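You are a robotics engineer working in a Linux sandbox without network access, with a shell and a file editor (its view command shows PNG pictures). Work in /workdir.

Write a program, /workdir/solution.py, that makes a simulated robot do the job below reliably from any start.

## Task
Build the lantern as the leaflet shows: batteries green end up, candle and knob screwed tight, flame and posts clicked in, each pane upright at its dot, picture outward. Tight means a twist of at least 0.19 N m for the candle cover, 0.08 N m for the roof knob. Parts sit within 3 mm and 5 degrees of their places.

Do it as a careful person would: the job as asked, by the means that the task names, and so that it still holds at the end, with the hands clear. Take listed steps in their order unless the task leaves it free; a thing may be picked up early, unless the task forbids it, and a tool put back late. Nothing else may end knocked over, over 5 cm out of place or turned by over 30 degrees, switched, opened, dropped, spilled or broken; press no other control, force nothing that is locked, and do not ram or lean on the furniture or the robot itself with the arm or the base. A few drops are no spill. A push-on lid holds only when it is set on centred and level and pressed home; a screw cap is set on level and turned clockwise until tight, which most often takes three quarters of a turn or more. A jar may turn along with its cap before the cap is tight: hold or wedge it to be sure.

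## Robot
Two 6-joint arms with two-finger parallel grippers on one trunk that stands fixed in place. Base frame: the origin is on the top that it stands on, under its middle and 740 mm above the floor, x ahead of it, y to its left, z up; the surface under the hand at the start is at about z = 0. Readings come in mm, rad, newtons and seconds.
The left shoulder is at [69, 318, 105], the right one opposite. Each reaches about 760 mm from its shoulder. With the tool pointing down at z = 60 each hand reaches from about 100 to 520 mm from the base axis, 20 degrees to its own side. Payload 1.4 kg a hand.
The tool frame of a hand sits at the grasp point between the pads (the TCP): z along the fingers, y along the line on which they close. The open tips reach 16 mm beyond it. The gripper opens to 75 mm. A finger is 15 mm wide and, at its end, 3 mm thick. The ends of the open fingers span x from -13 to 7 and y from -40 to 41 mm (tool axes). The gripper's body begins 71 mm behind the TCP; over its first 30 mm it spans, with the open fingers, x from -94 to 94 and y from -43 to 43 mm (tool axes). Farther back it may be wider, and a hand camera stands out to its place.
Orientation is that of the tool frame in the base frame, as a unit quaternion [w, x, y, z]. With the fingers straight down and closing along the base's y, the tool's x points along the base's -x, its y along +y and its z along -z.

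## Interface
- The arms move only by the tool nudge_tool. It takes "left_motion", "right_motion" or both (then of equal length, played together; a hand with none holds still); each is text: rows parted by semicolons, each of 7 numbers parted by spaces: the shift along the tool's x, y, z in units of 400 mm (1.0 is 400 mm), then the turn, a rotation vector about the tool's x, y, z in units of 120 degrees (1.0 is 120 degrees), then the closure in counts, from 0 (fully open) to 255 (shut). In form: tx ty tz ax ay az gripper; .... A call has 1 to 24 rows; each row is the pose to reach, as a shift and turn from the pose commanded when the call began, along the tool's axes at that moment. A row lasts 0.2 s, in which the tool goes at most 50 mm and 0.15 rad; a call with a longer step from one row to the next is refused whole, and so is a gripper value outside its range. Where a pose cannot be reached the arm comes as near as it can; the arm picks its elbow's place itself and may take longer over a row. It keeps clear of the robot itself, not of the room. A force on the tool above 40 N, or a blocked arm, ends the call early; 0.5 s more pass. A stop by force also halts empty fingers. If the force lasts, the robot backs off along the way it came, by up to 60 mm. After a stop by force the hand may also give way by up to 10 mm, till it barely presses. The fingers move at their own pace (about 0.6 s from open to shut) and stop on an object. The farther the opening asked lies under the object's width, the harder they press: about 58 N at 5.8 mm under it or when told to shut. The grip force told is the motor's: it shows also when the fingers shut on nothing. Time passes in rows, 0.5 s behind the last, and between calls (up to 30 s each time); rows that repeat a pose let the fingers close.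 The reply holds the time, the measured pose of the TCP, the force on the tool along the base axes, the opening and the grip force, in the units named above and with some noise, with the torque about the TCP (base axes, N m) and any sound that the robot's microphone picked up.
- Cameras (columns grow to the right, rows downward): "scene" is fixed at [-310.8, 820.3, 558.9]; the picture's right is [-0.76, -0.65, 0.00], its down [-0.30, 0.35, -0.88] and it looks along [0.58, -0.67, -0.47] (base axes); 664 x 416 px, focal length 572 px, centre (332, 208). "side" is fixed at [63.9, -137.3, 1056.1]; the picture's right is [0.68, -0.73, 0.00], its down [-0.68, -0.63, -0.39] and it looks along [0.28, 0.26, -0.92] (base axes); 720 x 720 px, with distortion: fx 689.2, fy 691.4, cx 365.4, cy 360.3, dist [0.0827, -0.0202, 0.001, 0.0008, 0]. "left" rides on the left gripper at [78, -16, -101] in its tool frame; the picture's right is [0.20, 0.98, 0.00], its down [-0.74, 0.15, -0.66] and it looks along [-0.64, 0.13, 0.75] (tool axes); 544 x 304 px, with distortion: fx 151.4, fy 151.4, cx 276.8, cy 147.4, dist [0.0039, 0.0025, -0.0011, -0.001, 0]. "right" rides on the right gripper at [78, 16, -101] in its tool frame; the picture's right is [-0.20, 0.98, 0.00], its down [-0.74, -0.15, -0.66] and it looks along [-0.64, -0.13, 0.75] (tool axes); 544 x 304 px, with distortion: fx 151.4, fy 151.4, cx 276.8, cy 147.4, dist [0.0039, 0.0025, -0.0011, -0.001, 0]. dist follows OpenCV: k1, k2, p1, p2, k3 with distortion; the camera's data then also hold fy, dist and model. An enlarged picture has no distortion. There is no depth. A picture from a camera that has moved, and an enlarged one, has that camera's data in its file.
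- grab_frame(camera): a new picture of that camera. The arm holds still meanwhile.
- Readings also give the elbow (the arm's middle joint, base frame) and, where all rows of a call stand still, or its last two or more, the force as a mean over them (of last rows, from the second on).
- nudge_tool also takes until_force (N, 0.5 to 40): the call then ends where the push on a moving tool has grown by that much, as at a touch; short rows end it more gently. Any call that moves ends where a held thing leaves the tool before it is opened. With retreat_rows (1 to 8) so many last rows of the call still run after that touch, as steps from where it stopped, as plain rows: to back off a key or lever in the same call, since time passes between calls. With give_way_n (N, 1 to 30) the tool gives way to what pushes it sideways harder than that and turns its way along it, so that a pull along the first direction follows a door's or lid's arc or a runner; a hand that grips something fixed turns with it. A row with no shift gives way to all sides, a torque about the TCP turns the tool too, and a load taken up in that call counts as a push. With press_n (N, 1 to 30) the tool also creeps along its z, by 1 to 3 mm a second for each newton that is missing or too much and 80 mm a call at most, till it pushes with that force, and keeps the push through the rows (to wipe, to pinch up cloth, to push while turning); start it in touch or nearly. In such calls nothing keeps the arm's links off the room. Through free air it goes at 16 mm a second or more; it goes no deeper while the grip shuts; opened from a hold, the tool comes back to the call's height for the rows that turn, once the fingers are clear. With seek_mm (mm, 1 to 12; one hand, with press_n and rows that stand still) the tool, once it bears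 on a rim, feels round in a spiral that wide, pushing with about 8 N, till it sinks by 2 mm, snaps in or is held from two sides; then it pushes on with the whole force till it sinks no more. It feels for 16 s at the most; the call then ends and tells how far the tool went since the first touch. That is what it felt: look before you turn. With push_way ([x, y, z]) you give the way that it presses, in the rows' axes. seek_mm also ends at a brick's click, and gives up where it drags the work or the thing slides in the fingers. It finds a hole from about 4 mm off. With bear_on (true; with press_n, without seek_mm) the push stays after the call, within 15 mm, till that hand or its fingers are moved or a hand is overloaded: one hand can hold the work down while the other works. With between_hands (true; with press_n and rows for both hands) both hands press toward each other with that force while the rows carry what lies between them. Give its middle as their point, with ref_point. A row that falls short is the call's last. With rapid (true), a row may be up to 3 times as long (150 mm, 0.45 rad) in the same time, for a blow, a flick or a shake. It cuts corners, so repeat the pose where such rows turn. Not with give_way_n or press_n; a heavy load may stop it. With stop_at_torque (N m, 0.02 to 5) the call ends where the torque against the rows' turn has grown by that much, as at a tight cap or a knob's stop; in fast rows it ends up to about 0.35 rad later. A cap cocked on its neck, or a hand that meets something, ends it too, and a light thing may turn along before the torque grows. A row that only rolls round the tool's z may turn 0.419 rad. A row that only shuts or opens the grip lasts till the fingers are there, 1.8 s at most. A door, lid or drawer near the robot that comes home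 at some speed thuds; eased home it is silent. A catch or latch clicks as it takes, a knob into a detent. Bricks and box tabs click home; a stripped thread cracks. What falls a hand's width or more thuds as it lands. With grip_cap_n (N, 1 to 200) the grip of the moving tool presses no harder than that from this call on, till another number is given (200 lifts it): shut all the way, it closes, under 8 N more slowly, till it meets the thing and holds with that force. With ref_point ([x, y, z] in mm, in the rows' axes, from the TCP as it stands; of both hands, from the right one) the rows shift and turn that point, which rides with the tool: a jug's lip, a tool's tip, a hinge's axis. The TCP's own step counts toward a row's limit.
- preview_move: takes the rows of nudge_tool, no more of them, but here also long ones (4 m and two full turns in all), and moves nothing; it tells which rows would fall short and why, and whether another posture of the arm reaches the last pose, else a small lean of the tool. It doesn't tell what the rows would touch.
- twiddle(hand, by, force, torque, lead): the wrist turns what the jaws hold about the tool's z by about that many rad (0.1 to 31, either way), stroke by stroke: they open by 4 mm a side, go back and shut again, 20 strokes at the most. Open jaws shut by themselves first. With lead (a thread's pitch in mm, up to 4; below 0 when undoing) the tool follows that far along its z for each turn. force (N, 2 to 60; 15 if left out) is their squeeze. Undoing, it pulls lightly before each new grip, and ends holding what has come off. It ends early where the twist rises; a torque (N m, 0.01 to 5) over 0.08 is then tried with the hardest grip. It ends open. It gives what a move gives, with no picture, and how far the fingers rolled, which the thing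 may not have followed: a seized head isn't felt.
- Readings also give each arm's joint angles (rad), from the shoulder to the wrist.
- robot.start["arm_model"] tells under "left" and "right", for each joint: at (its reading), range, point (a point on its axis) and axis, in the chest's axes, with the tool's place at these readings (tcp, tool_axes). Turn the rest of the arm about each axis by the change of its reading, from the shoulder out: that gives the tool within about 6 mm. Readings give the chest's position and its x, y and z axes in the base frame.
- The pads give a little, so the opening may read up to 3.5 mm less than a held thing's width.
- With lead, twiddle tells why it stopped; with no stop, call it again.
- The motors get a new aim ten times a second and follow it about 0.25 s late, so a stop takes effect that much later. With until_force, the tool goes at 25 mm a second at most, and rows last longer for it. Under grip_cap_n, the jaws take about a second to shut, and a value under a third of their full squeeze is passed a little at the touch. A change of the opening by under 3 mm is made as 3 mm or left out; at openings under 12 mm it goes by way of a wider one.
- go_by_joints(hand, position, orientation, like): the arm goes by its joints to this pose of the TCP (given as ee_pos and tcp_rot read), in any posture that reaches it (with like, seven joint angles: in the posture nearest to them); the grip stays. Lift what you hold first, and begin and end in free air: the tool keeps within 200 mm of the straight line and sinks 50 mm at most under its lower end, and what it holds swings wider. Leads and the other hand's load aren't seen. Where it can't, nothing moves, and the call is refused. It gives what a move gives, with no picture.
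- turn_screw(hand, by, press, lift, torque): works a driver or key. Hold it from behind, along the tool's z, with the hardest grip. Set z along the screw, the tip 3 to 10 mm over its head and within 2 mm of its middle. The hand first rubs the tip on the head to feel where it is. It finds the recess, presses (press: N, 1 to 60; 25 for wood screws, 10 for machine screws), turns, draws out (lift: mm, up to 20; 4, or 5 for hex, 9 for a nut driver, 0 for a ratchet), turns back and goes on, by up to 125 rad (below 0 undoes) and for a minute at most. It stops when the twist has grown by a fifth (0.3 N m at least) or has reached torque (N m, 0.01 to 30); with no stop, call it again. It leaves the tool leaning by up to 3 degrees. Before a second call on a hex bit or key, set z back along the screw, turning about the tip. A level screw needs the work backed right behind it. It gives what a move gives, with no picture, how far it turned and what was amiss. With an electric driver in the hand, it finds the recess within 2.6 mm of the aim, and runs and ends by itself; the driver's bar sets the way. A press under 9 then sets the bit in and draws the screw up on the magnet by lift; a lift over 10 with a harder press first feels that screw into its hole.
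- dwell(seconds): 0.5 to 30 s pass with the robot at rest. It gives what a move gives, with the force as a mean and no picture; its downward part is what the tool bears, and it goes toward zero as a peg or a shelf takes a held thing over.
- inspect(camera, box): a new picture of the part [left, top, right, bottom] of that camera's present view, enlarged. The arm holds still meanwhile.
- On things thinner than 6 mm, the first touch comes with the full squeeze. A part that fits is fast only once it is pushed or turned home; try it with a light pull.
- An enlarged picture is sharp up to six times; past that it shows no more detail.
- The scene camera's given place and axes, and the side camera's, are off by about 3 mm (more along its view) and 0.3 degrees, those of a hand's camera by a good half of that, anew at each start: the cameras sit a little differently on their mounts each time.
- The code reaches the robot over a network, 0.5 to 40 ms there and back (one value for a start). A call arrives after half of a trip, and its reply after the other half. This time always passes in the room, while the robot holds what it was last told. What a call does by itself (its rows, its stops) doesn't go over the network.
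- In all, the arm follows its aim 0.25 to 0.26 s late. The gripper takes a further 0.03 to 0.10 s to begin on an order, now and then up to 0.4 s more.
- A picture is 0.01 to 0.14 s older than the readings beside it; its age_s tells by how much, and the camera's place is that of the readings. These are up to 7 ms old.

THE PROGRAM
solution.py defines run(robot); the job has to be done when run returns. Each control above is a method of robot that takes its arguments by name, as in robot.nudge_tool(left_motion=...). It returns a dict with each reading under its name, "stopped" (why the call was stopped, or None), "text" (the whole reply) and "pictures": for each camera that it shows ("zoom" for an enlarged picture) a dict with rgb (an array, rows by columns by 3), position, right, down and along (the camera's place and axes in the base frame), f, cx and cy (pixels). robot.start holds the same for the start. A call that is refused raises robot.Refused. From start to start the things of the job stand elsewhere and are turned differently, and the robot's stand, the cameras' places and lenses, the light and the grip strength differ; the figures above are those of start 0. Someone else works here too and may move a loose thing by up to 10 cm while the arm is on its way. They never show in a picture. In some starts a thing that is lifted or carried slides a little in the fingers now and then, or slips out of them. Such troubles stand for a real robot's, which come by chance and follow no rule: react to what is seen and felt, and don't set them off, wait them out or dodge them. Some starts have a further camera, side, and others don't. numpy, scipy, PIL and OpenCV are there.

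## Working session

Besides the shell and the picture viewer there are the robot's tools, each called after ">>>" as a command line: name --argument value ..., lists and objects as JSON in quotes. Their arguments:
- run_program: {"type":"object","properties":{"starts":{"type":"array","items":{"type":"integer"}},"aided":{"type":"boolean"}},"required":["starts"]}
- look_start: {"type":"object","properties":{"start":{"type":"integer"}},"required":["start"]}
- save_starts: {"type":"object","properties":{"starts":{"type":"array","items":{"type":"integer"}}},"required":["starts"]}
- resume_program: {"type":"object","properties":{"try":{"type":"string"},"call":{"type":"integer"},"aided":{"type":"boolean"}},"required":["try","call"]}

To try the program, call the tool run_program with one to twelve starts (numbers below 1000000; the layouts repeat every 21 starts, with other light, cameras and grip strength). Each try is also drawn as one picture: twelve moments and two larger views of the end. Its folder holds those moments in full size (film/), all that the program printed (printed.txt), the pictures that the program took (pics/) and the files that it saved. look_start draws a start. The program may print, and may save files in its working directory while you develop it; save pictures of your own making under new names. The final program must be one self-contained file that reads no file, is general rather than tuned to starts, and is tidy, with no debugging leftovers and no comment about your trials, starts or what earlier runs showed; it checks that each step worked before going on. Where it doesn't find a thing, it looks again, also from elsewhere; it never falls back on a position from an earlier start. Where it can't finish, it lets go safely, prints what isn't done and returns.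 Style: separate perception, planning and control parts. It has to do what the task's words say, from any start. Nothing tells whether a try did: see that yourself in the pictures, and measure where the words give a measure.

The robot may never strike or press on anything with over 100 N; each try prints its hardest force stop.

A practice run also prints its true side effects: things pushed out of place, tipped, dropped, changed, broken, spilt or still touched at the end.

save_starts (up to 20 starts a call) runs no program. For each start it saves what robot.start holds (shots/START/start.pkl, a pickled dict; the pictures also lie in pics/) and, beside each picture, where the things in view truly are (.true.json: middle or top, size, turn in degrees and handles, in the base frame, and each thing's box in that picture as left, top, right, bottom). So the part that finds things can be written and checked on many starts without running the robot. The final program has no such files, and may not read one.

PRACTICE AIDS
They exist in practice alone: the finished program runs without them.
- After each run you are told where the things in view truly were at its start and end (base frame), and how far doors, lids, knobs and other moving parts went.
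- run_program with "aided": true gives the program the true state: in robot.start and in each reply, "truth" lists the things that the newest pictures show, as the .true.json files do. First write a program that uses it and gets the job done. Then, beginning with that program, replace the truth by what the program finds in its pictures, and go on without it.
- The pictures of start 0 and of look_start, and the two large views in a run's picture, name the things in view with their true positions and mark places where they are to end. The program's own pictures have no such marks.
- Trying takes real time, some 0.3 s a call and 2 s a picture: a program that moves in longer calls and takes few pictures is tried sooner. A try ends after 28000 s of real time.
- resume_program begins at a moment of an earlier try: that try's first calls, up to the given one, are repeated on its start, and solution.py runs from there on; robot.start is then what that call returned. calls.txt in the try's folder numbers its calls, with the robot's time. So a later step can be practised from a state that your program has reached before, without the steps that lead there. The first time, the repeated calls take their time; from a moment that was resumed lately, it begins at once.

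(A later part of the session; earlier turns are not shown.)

View /workdir/view/a.png

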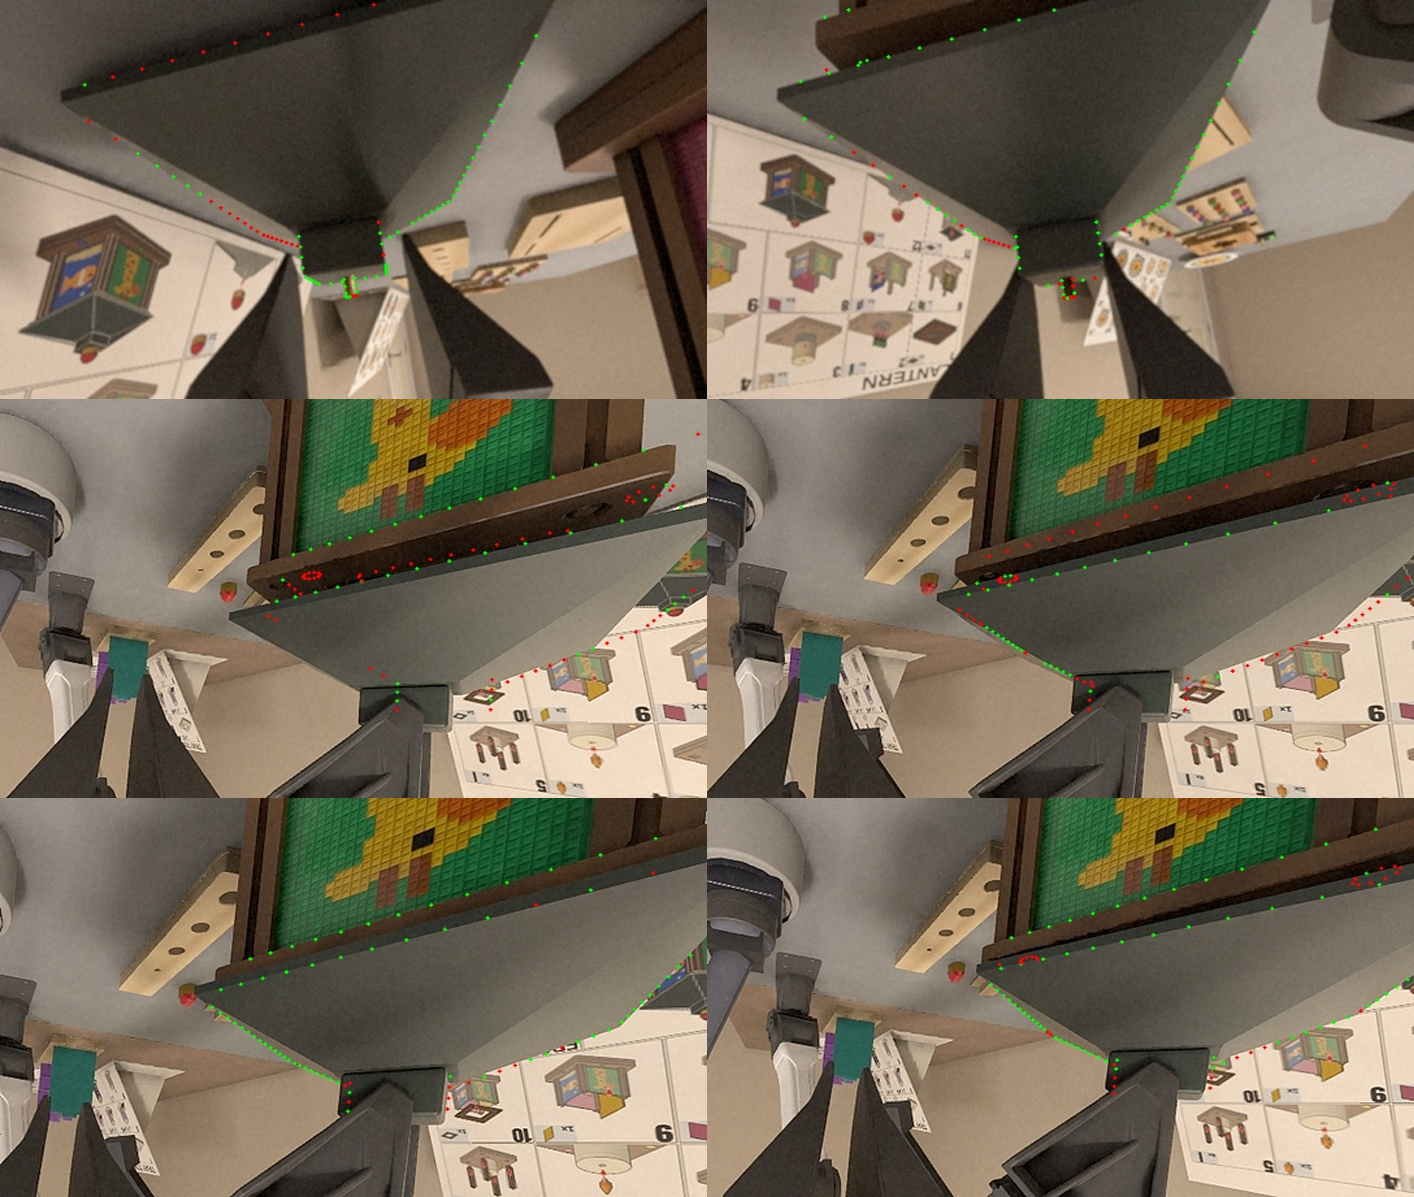

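```bash
cd /workdir; cat src/e_fit.py; cat dev/draw.py
```

```text
# ============================================================================
# Perception: pictures, and fitting models to their edges
# ============================================================================

class View:
    """One picture, with its lens and the colour that the table top has in it."""

    def __init__(self, camera, picture, grey=None):
        self.camera = camera
        self.rgb = np.asarray(picture["rgb"]).astype(np.float32)
        self.height, self.width = self.rgb.shape[:2]
        axes = np.column_stack([picture["right"], picture["down"], picture["along"]]).astype(float)
        self.told = pose(Rotation.from_matrix(axes).as_matrix(), picture["position"])
        self.focal = vec(picture["f"], picture.get("fy", picture["f"]))
        self.centre = vec(picture["cx"] - 0.5, picture["cy"] - 0.5)
        self.dist = np.array(picture["dist"], float) if picture.get("dist") is not None else np.zeros(5)
        self.table = np.zeros((0, 3))
        self.grey = np.log(np.median(self.rgb.reshape(-1, 3), axis=0) + 8) if grey is None else grey

    def trimmed(self, share):
        """Cuts this share off each side."""
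        x, y = int(share * self.width), int(share * self.height)
        self.rgb, self.centre = np.ascontiguousarray(self.rgb[y:-y, x:-x]), self.centre - (x, y)
        self.height, self.width = self.rgb.shape[:2]
        return self

    def project(self, points):
        """Pixels of points in the camera's frame; points out of sight land far outside."""
        z = np.maximum(points[..., 2], 1e-6)
        x, y = points[..., 0] / z, points[..., 1] / z
        r2 = np.minimum(x * x + y * y, 6.0)
        k1, k2, p1, p2, k3 = self.dist
        wide = (x * x + y * y > 1.3 * ((self.width / self.focal[0]) ** 2 + (self.height / self.focal[1]) ** 2) / 4)
        gain = 1 + r2 * (k1 + r2 * (k2 + r2 * k3))
        u = np.where(wide, x, x * gain + 2 * p1 * x * y + p2 * (r2 + 2 * x * x))
        v = np.where(wide, y, y * gain + p1 * (r2 + 2 * y * y) + 2 * p2 * x * y)
        pixels = np.stack([u, v], -1) * self.focal + self.centre
        return np.where(points[..., 2:3] > 5, np.clip(pixels, -1e4, 1e4), -1e4)

    def rays(self, pixels):
        """Directions in the camera's frame that belong to pixels."""
        K = np.array([[self.focal[0], 0, self.centre[0]], [0, self.focal[1], self.centre[1]], [0, 0, 1]])
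        flat = cv2.undistortPoints(np.array(pixels, float).reshape(-1, 1, 2), K, self.dist).reshape(-1, 2)
        return unit(np.column_stack([flat, np.ones(len(flat))]))

    def inside(self, pixels, margin=1):
        u, v = pixels[..., 0], pixels[..., 1]
        return (u >= margin) & (v >= margin) & (u <= self.width - 1 - margin) & (v <= self.height - 1 - margin)

    def tones(self, rgb):
        """Brightness and hue against the table top, as the materials are listed."""
        L = np.log(np.maximum(rgb, 0) + 8) - self.grey.astype(np.float32)
        return np.stack([L.mean(-1), L[..., 0] - L[..., 1], L[..., 2] - L[..., 1]], -1)


def likeness(tones, material, strictness=1.0):
    """How well tones suit a material (an index, or an array of them), from 0 to 1."""
    d2 = (((tones - MATERIAL_MEAN[material]) / MATERIAL_SPREAD[material]) ** 2).sum(-1)
    return (1 + d2 * (strictness / 6)) ** -3


def sample(image, pixels):
    """The image's values at an array of pixels."""
    flat = np.asarray(pixels, np.float32).reshape(-1, 2)
    size = len(flat)
    padded = np.zeros((-(-max(size, 1) // 512) * 512, 2), np.float32)
    padded[:size] = flat
    values = cv2.remap(image, padded.reshape(-1, 512, 2), None, cv2.INTER_LINEAR, borderMode=cv2.BORDER_REPLICATE)
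    return values.reshape((-1,) + image.shape[2:])[:size].reshape(np.shape(pixels)[:-1] + image.shape[2:])


def hidden(points, bodies, balls=(np.zeros((0, 3)), np.zeros(0))):
    """Which points, in the camera's frame, lie behind one of the bodies (pose, solids, skin) or balls."""
    rays, (centres, radii) = unit(points), balls
    ahead = rays @ centres.T
    nearest = np.clip(ahead, 0, np.linalg.norm(points, axis=1)[:, None])
    covered = ((centres ** 2).sum(1) - 2 * nearest * ahead + nearest ** 2 < radii ** 2).any(1)
    for T, solids, skin in bodies:
        back = inverse(T)
        for solid in solids:
            centre = T[:3, :3] @ solid.centre + T[:3, 3]
            near = ~covered & (centre @ centre - np.maximum(rays @ centre, 0) ** 2 < (solid.radius + 2 * abs(skin)) ** 2)
            if near.any():
                covered[near] = solid.hides(back[:3, 3], apply(back, points[near]), skin)
    return covered


class Trace:
    """The edges of one shape that one picture should show, and the edges found beside them."""

    CHOICES = 4

    def __init__(self, view, shape, T, bodies, balls):
        self.view, self.T = view, T
        rows = shape.edges(inverse(T)[:3, 3])
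        points = apply(T, rows[:, 0:3])
        pixels = view.project(points)
        run = view.project(points + 0.1 * rows[:, 3:6] @ T[:3, :3].T) - pixels
        inward = view.project(points + 0.1 * rows[:, 6:9] @ T[:3, :3].T) - pixels
        normal = unit(run) @ np.array([[0, 1.0], [-1, 0]])
        normal *= -np.sign((normal * inward).sum(1))[:, None]
        keep = view.inside(pixels, 3) & (np.linalg.norm(run, axis=1) * points[:, 2] > 0.012 * view.focal[0])
        keep[keep] = ~hidden(points[keep], [(T, shape.solids, -0.35)] + bodies, balls)
        self.local, self.pixels, self.normal = rows[keep, 0:3], pixels[keep], normal[keep]
        self.inner, self.outer = rows[keep, 9].astype(int), rows[keep, 10].astype(int)
        self.count = int(keep.sum())
        self.scale = view.focal[0] / np.maximum(points[keep, 2], 1.0)

    def moved(self, T):
        """How far each edge moves across itself, in pixels, if the shape has this pose."""
        return ((self.view.project(apply(T, self.local)) - self.pixels) * self.normal).sum(1)

    def search(self, reach):
        """Finds the likeliest edges within this many pixels across each sample."""
        view = self.view
        step = max(1.0, reach / 28)
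        half = int(reach / step) + 4
        offsets = np.arange(-half, half + 1) * step
        line = self.pixels[:, None] + offsets[None, :, None] * self.normal[:, None]
        side = (self.normal @ np.array([[0, 1.0], [-1, 0]]))[:, None] * 1.2 * step
        image = view.rgb if step < 1.5 else cv2.GaussianBlur(view.rgb, (0, 0), 0.45 * step)
        rgb = (sample(image, line) + sample(image, line + side) + sample(image, line - side)) / 3
        slope = np.linalg.norm(rgb[:, 2:] - rgb[:, :-2], axis=-1)
        before = view.tones((rgb[:, 1:-5] + rgb[:, 0:-6]) / 2)
        after = view.tones((rgb[:, 5:-1] + rgb[:, 6:]) / 2)
        low, mid, high = slope[:, 1:-3], slope[:, 2:-2], slope[:, 3:-1]
        contrast = np.linalg.norm((before - after) * vec(1.0, 1.8, 1.5), axis=-1)
        inner, outer = self.inner[:, None], self.outer[:, None]
        suits = likeness(before, inner) * (0.25 + 0.75 * likeness(after, outer))
        suits *= 1 - 0.6 * likeness(after, inner) / (likeness(after, inner) + likeness(before, inner) + 1e-6)
        merit = (mid >= low) * (mid > high) * suits * contrast ** 2 / (contrast ** 2 + 0.03) * mid / (mid + 6)
        merit *= view.inside(line[:, 3:-3], 1)
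        best = np.argsort(-merit, axis=1)[:, :self.CHOICES]
        low, mid, high = (np.take_along_axis(a, best, 1) for a in (low, mid, high))
        fraction = np.clip(0.5 * (low - high) / np.minimum(low - 2 * mid + high, -1e-6), -0.5, 0.5)
        self.found = offsets[3:-3][best] + fraction * step
        self.merit = np.take_along_axis(merit, best, 1)
        self.step = step


class Fit:
    """Fits standardised unknowns, which start at zero with unit spread, to the edges in pictures.

    places(x) gives, for each sight (view, shape), the shape's pose in the camera's frame;
    screens(x) gives, for each sight, the bodies and the balls that may hide it.
    """

    STRAY = 0.06

    def __init__(self, sights, places, screens, size):
        self.sights, self.places, self.screens = sights, places, screens
        self.x, self.cov = np.zeros(size), np.eye(size)
        rng = np.random.default_rng(1)
        for stage in range(5):
            if not self._trace():
                break
            spread = np.sqrt(((self.J @ self.cov) * self.J).sum(1))
            reach = float(np.clip(2.8 * np.percentile(spread, 85), 5, 110))
            self._search(reach)
            last = reach <= 5
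            starts = np.zeros((1, size))
            if not last:
                draws = rng.standard_normal((60 if stage else 160, size)) @ np.linalg.cholesky(self.cov).T
                starts = np.vstack([starts, draws * rng.uniform(0.4, 1.5, (len(draws), 1))])
            self._settle(starts, max(reach / 7, 1.2), max(reach / 30, 0.7), last)
            if last and stage:
                break
        self._judge()

    def _trace(self):
        places, screens = self.places(self.x), self.screens(self.x)
        self.traces = [Trace(view, shape, T, *hide) for (view, shape), T, hide in zip(self.sights, places, screens)]
        self.live = [k for k, t in enumerate(self.traces) if t.count >= 3]
        if not self.live:
            return False
        columns = []
        for axis in np.eye(len(self.x)):
            moved = self.places(self.x + 1e-3 * axis)
            columns.append(np.concatenate([self.traces[k].moved(moved[k]) for k in self.live]) * 1e3)
        self.J = np.column_stack(columns)
        return True

    def _search(self, reach):
        traces = [self.traces[k] for k in self.live]
        for trace in traces:
            trace.search(reach)
        self.found = np.vstack([t.found for t in traces])
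        self.merit = np.vstack([t.merit for t in traces])
        self.noise = np.concatenate([np.hypot(1.2 * t.step, 0.45 * t.scale) for t in traces])

    def _shares(self, moves, width):
        miss = self.found[None] - moves[:, :, None]
        weight = self.merit * np.exp(-0.5 * np.minimum((miss / width) ** 2, 60))
        total = weight.sum(-1) + self.STRAY
        return weight / total[..., None], total

    def _settle(self, steps, wide, narrow, last):
        J, eye = self.J, np.eye(len(self.x))
        for k, width in enumerate(np.geomspace(wide, narrow, 8)):
            shares, total = self._shares(steps @ J.T, width)
            if k in (2, 5, 7):
                merit = np.log(total).sum(1) * 0.25 - 0.5 * ((steps + self.x) ** 2).sum(1)
                keep = np.argsort(-merit)[:{2: 30, 5: 6, 7: 1}[k]]
                steps, shares = steps[keep], shares[keep]
            trust = 1 / np.maximum(self.noise, 1.5 * width) ** 2
            weights = shares.sum(-1) * trust
            H = (J.T[None] * weights[:, None, :]) @ J + eye
            pull = ((shares * self.found).sum(-1) * trust) @ J - self.x
            steps = np.linalg.solve(H, pull[..., None])[..., 0]
        self.x = self.x + steps[0]
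        self.info = H[0]
        self.cov = np.linalg.inv(H[0] if last else (H[0] - eye) / 3 + eye)
        self.moves = J @ steps[0]

    def _judge(self):
        """For each sight: how many samples it has, the share of them that met an edge, and that share by the edges' merit."""
        self.counts = [t.count for t in self.traces]
        self.support, self.quality = [0.0] * len(self.traces), [0.0] * len(self.traces)
        at = 0
        for k in self.live:
            t = self.traces[k]
            miss = np.abs(t.found - self.moves[at:at + t.count, None])
            merit = (t.merit * (miss < np.maximum(1.2, 0.4 * t.scale)[:, None])).max(1)
            t.met = merit > self.STRAY
            self.support[k], self.quality[k] = float(t.met.mean()), float(np.minimum(merit / 0.3, 1).mean())
            at += t.count
import cv2,numpy as np
def draw(fit,scale=1.5,gamma=0.75):
    ims={}
    for t in fit.traces:
        v=t.view
        if id(v) not in ims:
            im=(255*(np.clip(v.rgb[:,:,::-1],0,255)/255)**gamma).astype(np.uint8);ims[id(v)]=cv2.resize(im,None,fx=scale,fy=scale,interpolation=cv2.INTER_CUBIC)
        im=ims[id(v)];met=getattr(t,'met',np.zeros(t.count,bool))
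        for p,m in zip(t.pixels,met):
            cv2.circle(im,tuple(((p+.5)*scale*8-4).astype(int)),10,(0,255,0) if m else (0,0,255),-1,cv2.LINE_AA,3)
    return list(ims.values())
```

```bash
cd /workdir && wc -l src/*.py && cat src/a_geometry.py src/b_shape.py src/c_parts.py
```

```text
   161 src/a_geometry.py
   183 src/b_shape.py
   119 src/c_parts.py
   159 src/d_robot.py
   227 src/e_fit.py
   226 src/f_belief.py
   151 src/g_eyes.py
   350 src/h_find.py
   439 src/i_plan.py
   183 src/j_control.py
   425 src/k_skills.py
   111 src/l_scout.py
   158 src/m_job.py
  2892 total
"""Builds the lantern kit with a two-armed robot.

Parts of this file: geometry, models of the parts and of the robot, perception,
planning, control, and the job itself.  Lengths are in mm and angles in rad;
a pose is a 4 x 4 matrix.
"""
import itertools
import math

import cv2
import numpy as np
from scipy.sparse.csgraph import dijkstra
from scipy.spatial import ConvexHull
from scipy.spatial.distance import cdist
from scipy.spatial.transform import Rotation

# ============================================================================
# Geometry
# ============================================================================

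DEG = math.pi / 180
UP = np.array([0.0, 0.0, 1.0])


def vec(*values):
    return np.array(values, float)


def unit(v):
    v = np.asarray(v, float)
    return v / (np.linalg.norm(v, axis=-1, keepdims=True) + 1e-12)


def norm(v):
    return float(np.linalg.norm(v))


def wrap(angle, period=2 * math.pi):
    return (angle + period / 2) % period - period / 2


def pose(rotation=None, position=None):
    T = np.eye(4)
    if rotation is not None:
        T[:3, :3] = rotation
    if position is not None:
        T[:3, 3] = position
    return T


def shift(x=0.0, y=0.0, z=0.0):
    return pose(None, (x, y, z))


def turn_x(a):
    c, s = math.cos(a), math.sin(a)
    return np.array([[1, 0, 0, 0], [0, c, -s, 0], [0, s, c, 0], [0, 0, 0, 1.0]])


def turn_y(a):
    c, s = math.cos(a), math.sin(a)
    return np.array([[c, 0, s, 0], [0, 1, 0, 0], [-s, 0, c, 0], [0, 0, 0, 1.0]])


def turn_z(a):
    c, s = math.cos(a), math.sin(a)
    return np.array([[c, -s, 0, 0], [s, c, 0, 0], [0, 0, 1, 0], [0, 0, 0, 1.0]])


def inverse(T):
    return pose(T[:3, :3].T, -T[:3, :3].T @ T[:3, 3])


def apply(T, points):
    return np.asarray(points, float) @ T[:3, :3].T + T[:3, 3]


def rotation_of(rotvec):
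    return cv2.Rodrigues(np.ascontiguousarray(rotvec, float))[0]


def rotvec_of(R):
    return Rotation.from_matrix(R[:3, :3]).as_rotvec()


def nudge_of(twist):
    """The pose for a shift and a rotation vector, given as six numbers."""
    return pose(rotation_of(twist[3:6]), twist[:3])


def twist_of(T):
    return np.concatenate([T[:3, 3], rotvec_of(T)])


def yaw_of(T):
    return math.atan2(T[1, 0], T[0, 0])


def tilt_of(T):
    return math.acos(np.clip(T[2, 2], -1, 1))


def standing(x, y, z=0.0, yaw=0.0):
    return shift(x, y, z) @ turn_z(yaw)


def flattened(T):
    return standing(T[0, 3], T[1, 3], 0, yaw_of(T))


def along(axis, position=(0, 0, 0), hint=(1.0, 0.0, 0.0)):
    """A pose whose z is this axis and whose x is near the hint."""
    z = unit(axis)
    y = np.cross(z, hint)
    if norm(y) < 1e-3:
        y = np.cross(z, np.roll(hint, 1) + 0.1)
    y = unit(y)
    return pose(np.column_stack([np.cross(y, z), y, z]), position)


def blend(A, B, share):
    """The pose this share of the way from A to B."""
    R = A[:3, :3] @ rotation_of(share * rotvec_of(A[:3, :3].T @ B[:3, :3]))
    return pose(R, A[:3, 3] + share * (B[:3, 3] - A[:3, 3]))


def gap_between(A, B):
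    """Distance and angle between two poses."""
    return norm(A[:3, 3] - B[:3, 3]), norm(rotvec_of(A[:3, :3].T @ B[:3, :3]))



def about(point, T):
    """The motion T carried out about this point."""
    return shift(*point) @ T @ shift(*-np.asarray(point, float))


def turn_onto(a, b):
    """The least turn that takes direction a to direction b."""
    axis = np.cross(unit(a), unit(b))
    return pose(rotation_of(unit(axis) * math.atan2(norm(axis), unit(a) @ unit(b))))


def adjoint(T):
    """Takes a twist in the frame T to the frame that T is given in."""
    A = np.zeros((6, 6))
    A[:3, :3] = A[3:, 3:] = T[:3, :3]
    x, y, z = T[:3, 3]
    A[:3, 3:] = np.array([[0, -z, y], [z, 0, -x], [-y, x, 0]]) @ T[:3, :3]
    return A


def turns(axis, angles):
    """A stack of turns about axis 0, 1 or 2."""
    T = np.zeros((len(angles), 4, 4))
    a, b = (axis + 1) % 3, (axis + 2) % 3
    T[:, axis, axis] = T[:, 3, 3] = 1
    T[:, a, a] = T[:, b, b] = np.cos(angles)
    T[:, b, a] = np.sin(angles)
    T[:, a, b] = -T[:, b, a]
    return T

# ============================================================================
# Models: shapes
# ============================================================================

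# Log brightness, log red/green and log blue/green against the table top, and their spreads.
MATERIALS = {
    "any": ((0.0, 0.0, 0.0), (99.0, 99.0, 99.0)),
    "brown": ((-0.50, 0.29, -0.26), (0.70, 0.14, 0.17)),
    "hollow": ((-1.50, 0.20, -0.15), (0.70, 0.25, 0.25)),
    "black": ((-0.90, -0.01, 0.02), (0.70, 0.10, 0.12)),
    "paper": ((0.62, -0.02, 0.02), (0.35, 0.09, 0.09)),
    "wax": ((0.15, 0.05, -0.13), (0.65, 0.08, 0.10)),
    "wax top": ((0.57, 0.02, -0.12), (0.45, 0.09, 0.09)),
    "finger": ((-1.00, 0.00, 0.00), (0.65, 0.10, 0.12)),
    "wood": ((0.05, 0.14, -0.27), (0.70, 0.08, 0.11)),
    "slate": ((-0.60, -0.065, -0.06), (0.55, 0.07, 0.07)),
    "lime": ((-0.15, -0.50, -0.70), (0.70, 0.22, 0.28)),
    "green": ((-0.35, -0.65, -0.48), (0.70, 0.36, 0.24)),
    "blue": ((-0.20, -0.30, 0.62), (0.70, 0.30, 0.30)),
    "pink": ((0.20, 0.48, 0.22), (0.70, 0.22, 0.16)),
    "yellow": ((-0.10, 0.19, -1.15), (0.70, 0.15, 0.50)),
    "orange": ((-0.05, 0.40, -1.02), (0.70, 0.18, 0.42)),
    "red": ((-0.45, 1.05, 0.10), (0.70, 0.42, 0.25)),
    "brass": ((-0.35, 0.25, -0.80), (0.85, 0.18, 0.40)),
}
MATERIAL_INDEX = {name: k for k, name in enumerate(MATERIALS)}
MATERIAL_MEAN = np.array([m for m, _ in MATERIALS.values()], np.float32)
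MATERIAL_SPREAD = np.array([s for _, s in MATERIALS.values()], np.float32)


class Solid:
    """A convex body, as its corners and its bounding planes."""

    def __init__(self, corners):
        hull = ConvexHull(corners)
        self.corners = np.asarray(corners, float)[hull.vertices]
        self.seams = np.asarray(corners, float)[np.vstack([hull.simplices[:, [k, k - 1]] for k in range(3)])]
        self.planes = np.unique(hull.equations.round(6), axis=0)
        self.centre = (self.corners.min(0) + self.corners.max(0)) / 2
        self.radius = np.linalg.norm(self.corners - self.centre, axis=1).max()

    def hides(self, eye, points, skin):
        """Which points lie behind this body, grown by skin, as seen from the eye."""
        start = self.planes[:, :3] @ eye + self.planes[:, 3] - skin
        slope = (points - eye) @ self.planes[:, :3].T
        with np.errstate(divide="ignore", invalid="ignore"):
            reach = -start / slope
        enter = np.where(slope < 0, reach, 0.0).max(1)
        leave = np.where(slope >= 0, reach, 1.0).min(1)
        return np.maximum(enter, 0.0) < np.minimum(leave, 1.0)

    def distance(self, points):
        """A lower bound of the points' distance from the body; negative inside."""
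        return (points @ self.planes[:, :3].T + self.planes[:, 3]).max(-1)


def box_corners(x, y, z):
    return np.array(list(itertools.product(x, y, z)), float)


def square(half, z):
    return box_corners((-half, half), (-half, half), (z,))


def ring(radius, z, centre=(0, 0), count=16):
    a = np.arange(count) * 2 * math.pi / count
    return np.column_stack([centre[0] + radius * np.cos(a), centre[1] + radius * np.sin(a), np.full(count, z)])


class Shape:
    """What a thing looks like: samples of its edges, round flanks, and convex bodies.

    An edge sample is a row of: point, tangent, and for each of its two faces the
    normal and the way that leads into that face; then the two materials.
    """

    def __init__(self):
        self.samples = np.zeros((0, 20))
        self.flanks = []
        self.solids = []

    def body(self, *corners):
        self.solids.append(Solid(np.vstack(corners)))
        return self

    def add(self, points, tangent, normals, ways, materials):
        columns = [points, tangent, normals[0], ways[0], normals[1], ways[1]]
        rows = [np.broadcast_to(c, np.shape(points)) for c in columns]
        ids = np.broadcast_to([MATERIAL_INDEX[m] for m in materials], (len(points), 2))
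        self.samples = np.vstack([self.samples, np.hstack(rows + [ids])])

    def sweep(self, outline, outward, profile, materials, skip=()):
        """Edges of a profile of (offset, z), listed with the body on its left, run round an outline."""
        tangent = np.cross(UP, outward)
        steps = unit(np.diff(np.array(profile, float), axis=0))
        for k in range(1, len(profile) - 1):
            if k in skip:
                continue
            ways = [sign * (outward * step[0] + UP * step[1]) for sign, step in ((-1, steps[k - 1]), (1, steps[k]))]
            normals = [outward * step[1] - UP * step[0] for step in steps[k - 1:k + 1]]
            points = outline + outward * profile[k][0] + UP * profile[k][1]
            self.add(points, tangent, normals, ways, materials[k - 1:k + 1])
        return self

    def lathe(self, profile, materials, centre=(0, 0), count=24, skip=(), flanks=()):
        """A round form; the profile's offsets are radii."""
        outward = ring(1.0, 0.0, count=count)
        for k in flanks:
            self.flanks.append((vec(*centre, 0), profile[k], profile[k + 1], MATERIAL_INDEX[materials[k]]))
        return self.sweep(vec(*centre, 0), outward, profile, materials, skip)

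    def oblong(self, half, profile, materials, centre=(0, 0), count=(8, 8), inset=0.0, skip=()):
        """A rectangular form; the profile's offsets add to the half sizes."""
        for axis, sign in itertools.product((0, 1), (-1, 1)):
            n = count[1 - axis]
            outline, outward = np.zeros((n, 3)), np.zeros((n, 3))
            outline[:, axis], outward[:, axis] = sign * half[axis], sign
            outline[:, 1 - axis] = (half[1 - axis] - inset) * ((np.arange(n) + 0.5) * 2 / max(n, 1) - 1)
            self.sweep(outline + vec(*centre, 0), outward, profile, materials, skip)
        return self

    def line(self, start, end, normals, materials, count):
        """A straight outer edge between two faces with these normals."""
        tangent = unit(np.subtract(end, start))
        first, second = (unit(n - tangent * (tangent @ n)) for n in np.array(normals, float))
        ways = unit(first * (first @ second) - second), unit(second * (first @ second) - first)
        share = ((np.arange(count) + 0.5) / count)[:, None]
        self.add(start + share * np.subtract(end, start), tangent, (first, second), ways, materials)
        return self

    def uprights(self, half, heights, material, centre=(0, 0), count=8):
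        """The four upright edges of a block."""
        for sx, sy in itertools.product((-1, 1), (-1, 1)):
            x, y = centre[0] + sx * half[0], centre[1] + sy * half[1]
            self.line(vec(x, y, heights[0]), vec(x, y, heights[1]), [(sx, 0, 0), (0, sy, 0)], (material,) * 2, count)
        return self

    def edges(self, eye):
        """The edges that face the eye: points, tangents, ways into the inner face, both materials."""
        S = self.samples
        sight = unit(eye - S[:, 0:3])
        first, second = (sight * S[:, 6:9]).sum(1) > 0.03, (sight * S[:, 12:15]).sum(1) > 0.03
        keep = (first != second) | (first & (S[:, 18] != S[:, 19]))
        way = np.where(first[:, None], S[:, 9:12], S[:, 15:18])
        inner = np.where(first, S[:, 18], S[:, 19])
        outer = np.where(first & second, S[:, 19], 0)
        rows = [np.column_stack([S[:, 0:6], way, inner, outer])[keep]]
        for centre, (r0, z0), (r1, z1), material in self.flanks:
            e = eye - centre
            cosine = (r0 + (r1 - r0) / (z1 - z0) * (e[2] - z0)) / (math.hypot(e[0], e[1]) + 1e-9)
            if abs(cosine) < 0.98:
                count = int(np.clip(abs(z1 - z0) / 2.5, 2, 14))
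                share = ((np.arange(count) + 0.5) / count)[:, None]
                for sign in (-1, 1):
                    a = math.atan2(e[1], e[0]) + sign * math.acos(cosine)
                    out = vec(math.cos(a), math.sin(a), 0)
                    step = out * (r1 - r0) + UP * (z1 - z0)
                    rest = np.concatenate([unit(step), -out, [material, 0]])
                    rows.append(np.hstack([centre + out * r0 + UP * z0 + share * step, np.tile(rest, (count, 1))]))
        return np.vstack(rows)



class Kind:
    """A sort of thing: its shape, how many turns about z leave it alike (0: any), and its width in a grip.

    A hold is a point of it between the pads, which close along its y, and how far that point
    lies inside the fingers' outline.
    """

    def __init__(self, name, shape, folds=1, width=0.0, holds=(), tilts=(0, 12, 22, 32, 42), skin=0.4):
        self.name, self.shape, self.folds, self.width, self.skin = name, shape, folds, width, skin
        self.holds, self.tilts = holds, tilts
        corners = np.vstack([solid.corners for solid in shape.solids])
        self.low, self.high = corners.min(0), corners.max(0)
        self.middle = (self.low + self.high) / 2
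        self.corners = box_corners(*zip(self.low, self.high))
        self.radius = float(np.linalg.norm(corners[:, :2], axis=1).max())
        seams = np.vstack([solid.seams for solid in shape.solids])
        share = np.linspace(0, 1, 15)[:, None, None]
        points = np.vstack([corners, (seams[:, 0] * share + seams[:, 1] * (1 - share)).reshape(-1, 3)])
        self.points = points[np.unique(np.round(points / max(7.0, self.radius / 5)), axis=0, return_index=True)[1]]


# ============================================================================
# Models: the kit
# ============================================================================

BASE_TOP, HOLDER_TOP, CELL_FLOOR = 24.0, 38.0, 24.0
POST_PITCH, CELL_PITCH, DOT_REACH = 48.0, 16.6, 61.0
SIDES = {"green": (0, -1), "blue": (1, 0), "pink": (0, 1), "yellow": (-1, 0)}
CORNERS = ((1, -1), (1, 1), (-1, 1), (-1, -1))


def base_shape():
    s = Shape().body(square(68.5, 0), square(68.5, BASE_TOP - 1.5)).body(ring(25.6, 20), ring(25.6, HOLDER_TOP - 1.2))
    s.oblong((69.75, 69.75), [(-9, 0.3), (0, 0.3), (0, 23.9), (-9, 23.9)], ["brown"] * 3, count=(14, 14), inset=9)
    for colour, (x, y) in SIDES.items():
        s.lathe([(9, 24.3), (5, 24.3), (0, 24.3)], ["brown", colour], (x * DOT_REACH, y * DOT_REACH), 14)
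    for x, y in CORNERS:
        s.oblong((5, 5), [(3, BASE_TOP), (1, BASE_TOP), (0.5, BASE_TOP - 1), (0.5, 10)], ["brown", "brown", "hollow"],
                 (x * POST_PITCH, y * POST_PITCH), (3, 3), 0.5)
    s.lathe([(30, BASE_TOP), (25.65, BASE_TOP), (25.65, HOLDER_TOP), (20, HOLDER_TOP)], ["brown", "black", "black"],
            count=36, flanks=[1])
    for x in (-1, 0, 1):
        s.lathe([(9, HOLDER_TOP), (7.45, HOLDER_TOP), (7.45, 25)], ["black", "hollow"], (x * CELL_PITCH, 0), 12)
    return s


def battery_shape(r=7.0, re=6.9, z0=0.3, zg=36.2, z1=49.5):
    s = Shape().body(ring(6.7, 0.5), ring(6.7, 49.3))
    return s.lathe([(0, z0), (re, z0), (r, 2), (r, zg), (r, 48), (re, z1), (0, z1)],
                   ["black", "black", "black", "lime", "lime", "lime"], count=18, skip=(2, 4), flanks=(2, 3))


def cover_shape(r=29.0, z0=0.0, z1=62.0):
    s = Shape().body(ring(28.8, 0.3, count=24), ring(28.8, 61.3, count=24))
    s.lathe([(20, z0), (r, z0), (r, z1), (20, z1)], ["wax", "wax", "wax top"], count=40, flanks=[1])
    return s.lathe([(9, z1), (3.0, z1 - 0.7), (3.0, 55)], ["wax top", "wax"], count=12)


def flame_shape(rp=2.7, z0=0.0, r0=1.9, rs=3.8, zs=6.8, r1=6.2, z1=9.6, r2=6.35, z2=17.5, r3=3.8, z3=25.9, r4=0.3, z4=34.0):
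    s = Shape().body(ring(3.6, 7.3), ring(6, 10), ring(6.1, 17.8), ring(0.2, 33)).body(ring(2.5, 0.3), ring(2.5, 7))
    profile = [(0, z0), (r0, z0), (rp, 1.2), (rp, zs), (rs, zs), (r1, z1), (r2, z2), (r3, z3), (r4, z4)]
    return s.lathe(profile, ["wax"] * 3 + ["orange"] * 5, count=14, flanks=(2, 4, 5, 6, 7))


def post_shape(h=8.0, top=110.0, peg=12.0, hp=5.0, rt=3.5, zt=115.0, rc=2.3, zc=116.9):
    s = Shape().body(square(7.8, 0.2), square(7.8, top - 0.3)).body(square(hp - 0.3, -peg + 0.5), square(hp - 0.3, 0))
    s.body(ring(3, top - 1, count=8), ring(3, zt, count=8))
    s.uprights((h, h), (0, top), "brown", count=16).uprights((hp, hp), (-peg + 1.5, 0), "brown", count=4)
    for x, y in CORNERS:
        s.oblong((2, 2), [(-1, top - 5), (0, top - 5), (0, top), (-1, top)], ["brown"] * 3, ((h - 2) * x, (h - 2) * y), (2, 2), skip=(1,))
    s.oblong((h, h), [(-2, 0), (0, 0), (0, 5)], ["brown"] * 2, count=(2, 2), inset=-2.5)
    s.oblong((hp - 0.6, hp - 0.6), [(-2, -peg), (0, -peg), (0.6, -peg + 1.5)], ["brown"] * 2, count=(3, 3))
    return s.lathe([(rt, top), (rt, zt), (rc, zc), (0, zc)], ["brown"] * 3, count=10, flanks=(0, 1))


def sheet_shape(material, w=43.1, t=1.45, top=109.0):
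    s = Shape().body(box_corners((0.3 - w, w - 0.3), (0.15 - t, t - 0.15), (0.2, top - 0.2)))
    s.oblong((w, t), [(-1, 0), (0, 0), (0, top), (-1, top)], [material] * 3, count=(20, 1))
    return s.uprights((w, t), (0, top), material, count=20)


def frame_shape(h=60.75, z0=0.0, z1=7.9, o=35.15, r=3.85, c=0.5):
    s = Shape()
    for k in range(4):
        s.body(apply(turn_z(k * math.pi / 2), box_corners((-60, 60), (36, 60), (1.2, 6.8))))
    s.oblong((h, h), [(-9, z0), (0, z0), (0, z1), (-9, z1)], ["brown"] * 3, count=(14, 14), inset=4)
    s.oblong((o, o), [(9, z1), (0, z1 - c), (0, z0 + c), (9, z0)], ["brown"] * 3, count=(10, 10), inset=2)
    for x, y in CORNERS:
        s.lathe([(9, z1), (r, z1 - c), (r, z0 + c), (9, z0)], ["brown", "hollow", "brown"], (x * POST_PITCH, y * POST_PITCH), 10)
    return s


def roof_shape(h=65.7, z0=6.5, z1=10.4, ha=19.0, za=41.5, hb=16.65, hb2=16.65, zb=60.0, r=2.4, zs=69.7, hp=34.0):
    s = Shape().body(square(h - 0.5, z0 + 0.3), square(h - 0.5, z1 - 0.3), square(ha - 0.5, za - 0.5))
    s.body(box_corners((0.7 - hb, hb - 0.7), (0.7 - hb2, hb2 - 0.7), (za - 3, zb + 0.5))).body(square(hp - 0.5, 0.3), square(hp - 0.5, z0))
    s.body(ring(2.6, zb - 1, count=8), ring(2.6, zs - 0.5, count=8))
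    s.oblong((h, h), [(-9, z0), (0, z0), (0, z1), (ha - h, za)], ["slate"] * 3, count=(14, 14), inset=3)
    s.oblong((hb, hb2), [(0, za), (0, zb), (-5, zb)], ["slate"] * 2, count=(5, 5), inset=2).uprights((hb - 0.4, hb2 - 0.4), (za, zb - 1), "slate", count=4)
    s.oblong((hp, hp), [(-9, 0), (0, 0), (0, z0)], ["slate"] * 2, count=(8, 8), inset=2)
    for x, y in CORNERS:
        s.line(vec(h * x, h * y, z1), vec(ha * x, ha * y, za), [(x * (za - z1), 0, h - ha), (0, y * (za - z1), h - ha)], ("slate",) * 2, 10)
    return s.lathe([(9, zb), (r, zb), (r, zs - 0.4), (0, zs - 0.4)], ["slate", "brass", "brass"], count=12, flanks=[1])


def knob_shape(r=11.4, z0=0.0, z1=12.4, r2=9.1, z2=18.2, r3=5.8, z3=22.7, z4=22.9):
    s = Shape().body(ring(r - 0.5, 0.4), ring(r - 0.5, z1), ring(r2 - 0.5, z2), ring(r3 - 0.5, z3 - 0.4))
    return s.lathe([(0, z0), (r, z0), (r, z1), (r2, z2), (r3, z3), (0.1, z4)], ["brass", "brass", "red", "red", "red"], count=20, flanks=(1, 2, 3, 4))


def board_shape(hx, hy, top):
    s = Shape().body(box_corners((0.5 - hx, hx - 0.5), (0.5 - hy, hy - 0.5), (0, top - 0.5)))
    return s.oblong((hx, hy), [(-5, 0), (0, 0), (0, top), (-5, top)], ["wood"] * 3, count=(int(hx / 5) + 1, int(hy / 5) + 1), inset=3)


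def stand_shape(hx=35.0, hy=76.0, z0=4.0, near=38.0, far=58.0):
    s = board_shape(hx, hy, z0)
    for side in (-1, 1):
        middle, half = (0, side * (near + far) / 2), (hx, (far - near) / 2)
        s.body(box_corners((0.5 - hx, hx - 0.5), (side * near, side * far), (0, 17.5))).uprights(half, (z0, 18), "wood", middle, 3)
    return s


BASE = Kind("base", base_shape())
BATTERY = Kind("battery", battery_shape(), 0, 14.0, [((0, 0, 44), 8)], (-30, -15, 0, 12, 22, 32, 42))
COVER = Kind("candle cover", cover_shape(), 0, 58.0, [((0, 0, 48), 10)], (-15, 0, 10, 20, 30, 40))
FLAME = Kind("flame", flame_shape(), 0, 12.8, [((0, 0, 15), 6.2), ((0, 0, 18.5), 6.2)],
             (-110, -90, -70, -48, -42, -20, 0, 22, 40, 70, 76, 80, 90, 110))
POST = Kind("post", post_shape(), 4, 16.0, [((0, 0, 80), 10), ((0, 0, 98), 10)])
PANES = {colour: Kind(name + " pane", sheet_shape(colour), 1, 3.0, [((x, 0, z), 11) for x in (-6, 6) for z in (68, 78, 88)], (10, 16, 22, 28, 34, 41, 48))
         for colour, name in (("green", "giraffe"), ("blue", "fish"), ("pink", "flower"), ("yellow", "butterfly"))}
FRAME = Kind("top frame", frame_shape(), 4, 26.0, [((x, y, 5), 8) for x in (-8, 8) for y in (-48, 48)])
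ROOF = Kind("roof", roof_shape(), 4, 33.5, [((0, 0, 54), 8)])
KNOB = Kind("knob", knob_shape(), 0, 23.0, [((0, 0, 8.5), 6.5)], (-20, 0, 15, 22, 29, 36))
BAR = Kind("bar", board_shape(105, 22.5, 17), 2)
PANE_RACK = Kind("pane rack", board_shape(116, 60, 14), 2)
POST_RACK = Kind("post rack", board_shape(105, 30, 19), 2)
STAND = Kind("stand", stand_shape(), 2)
LEAFLET = Kind("leaflet", sheet_shape("paper", 210, 1, 298))
```

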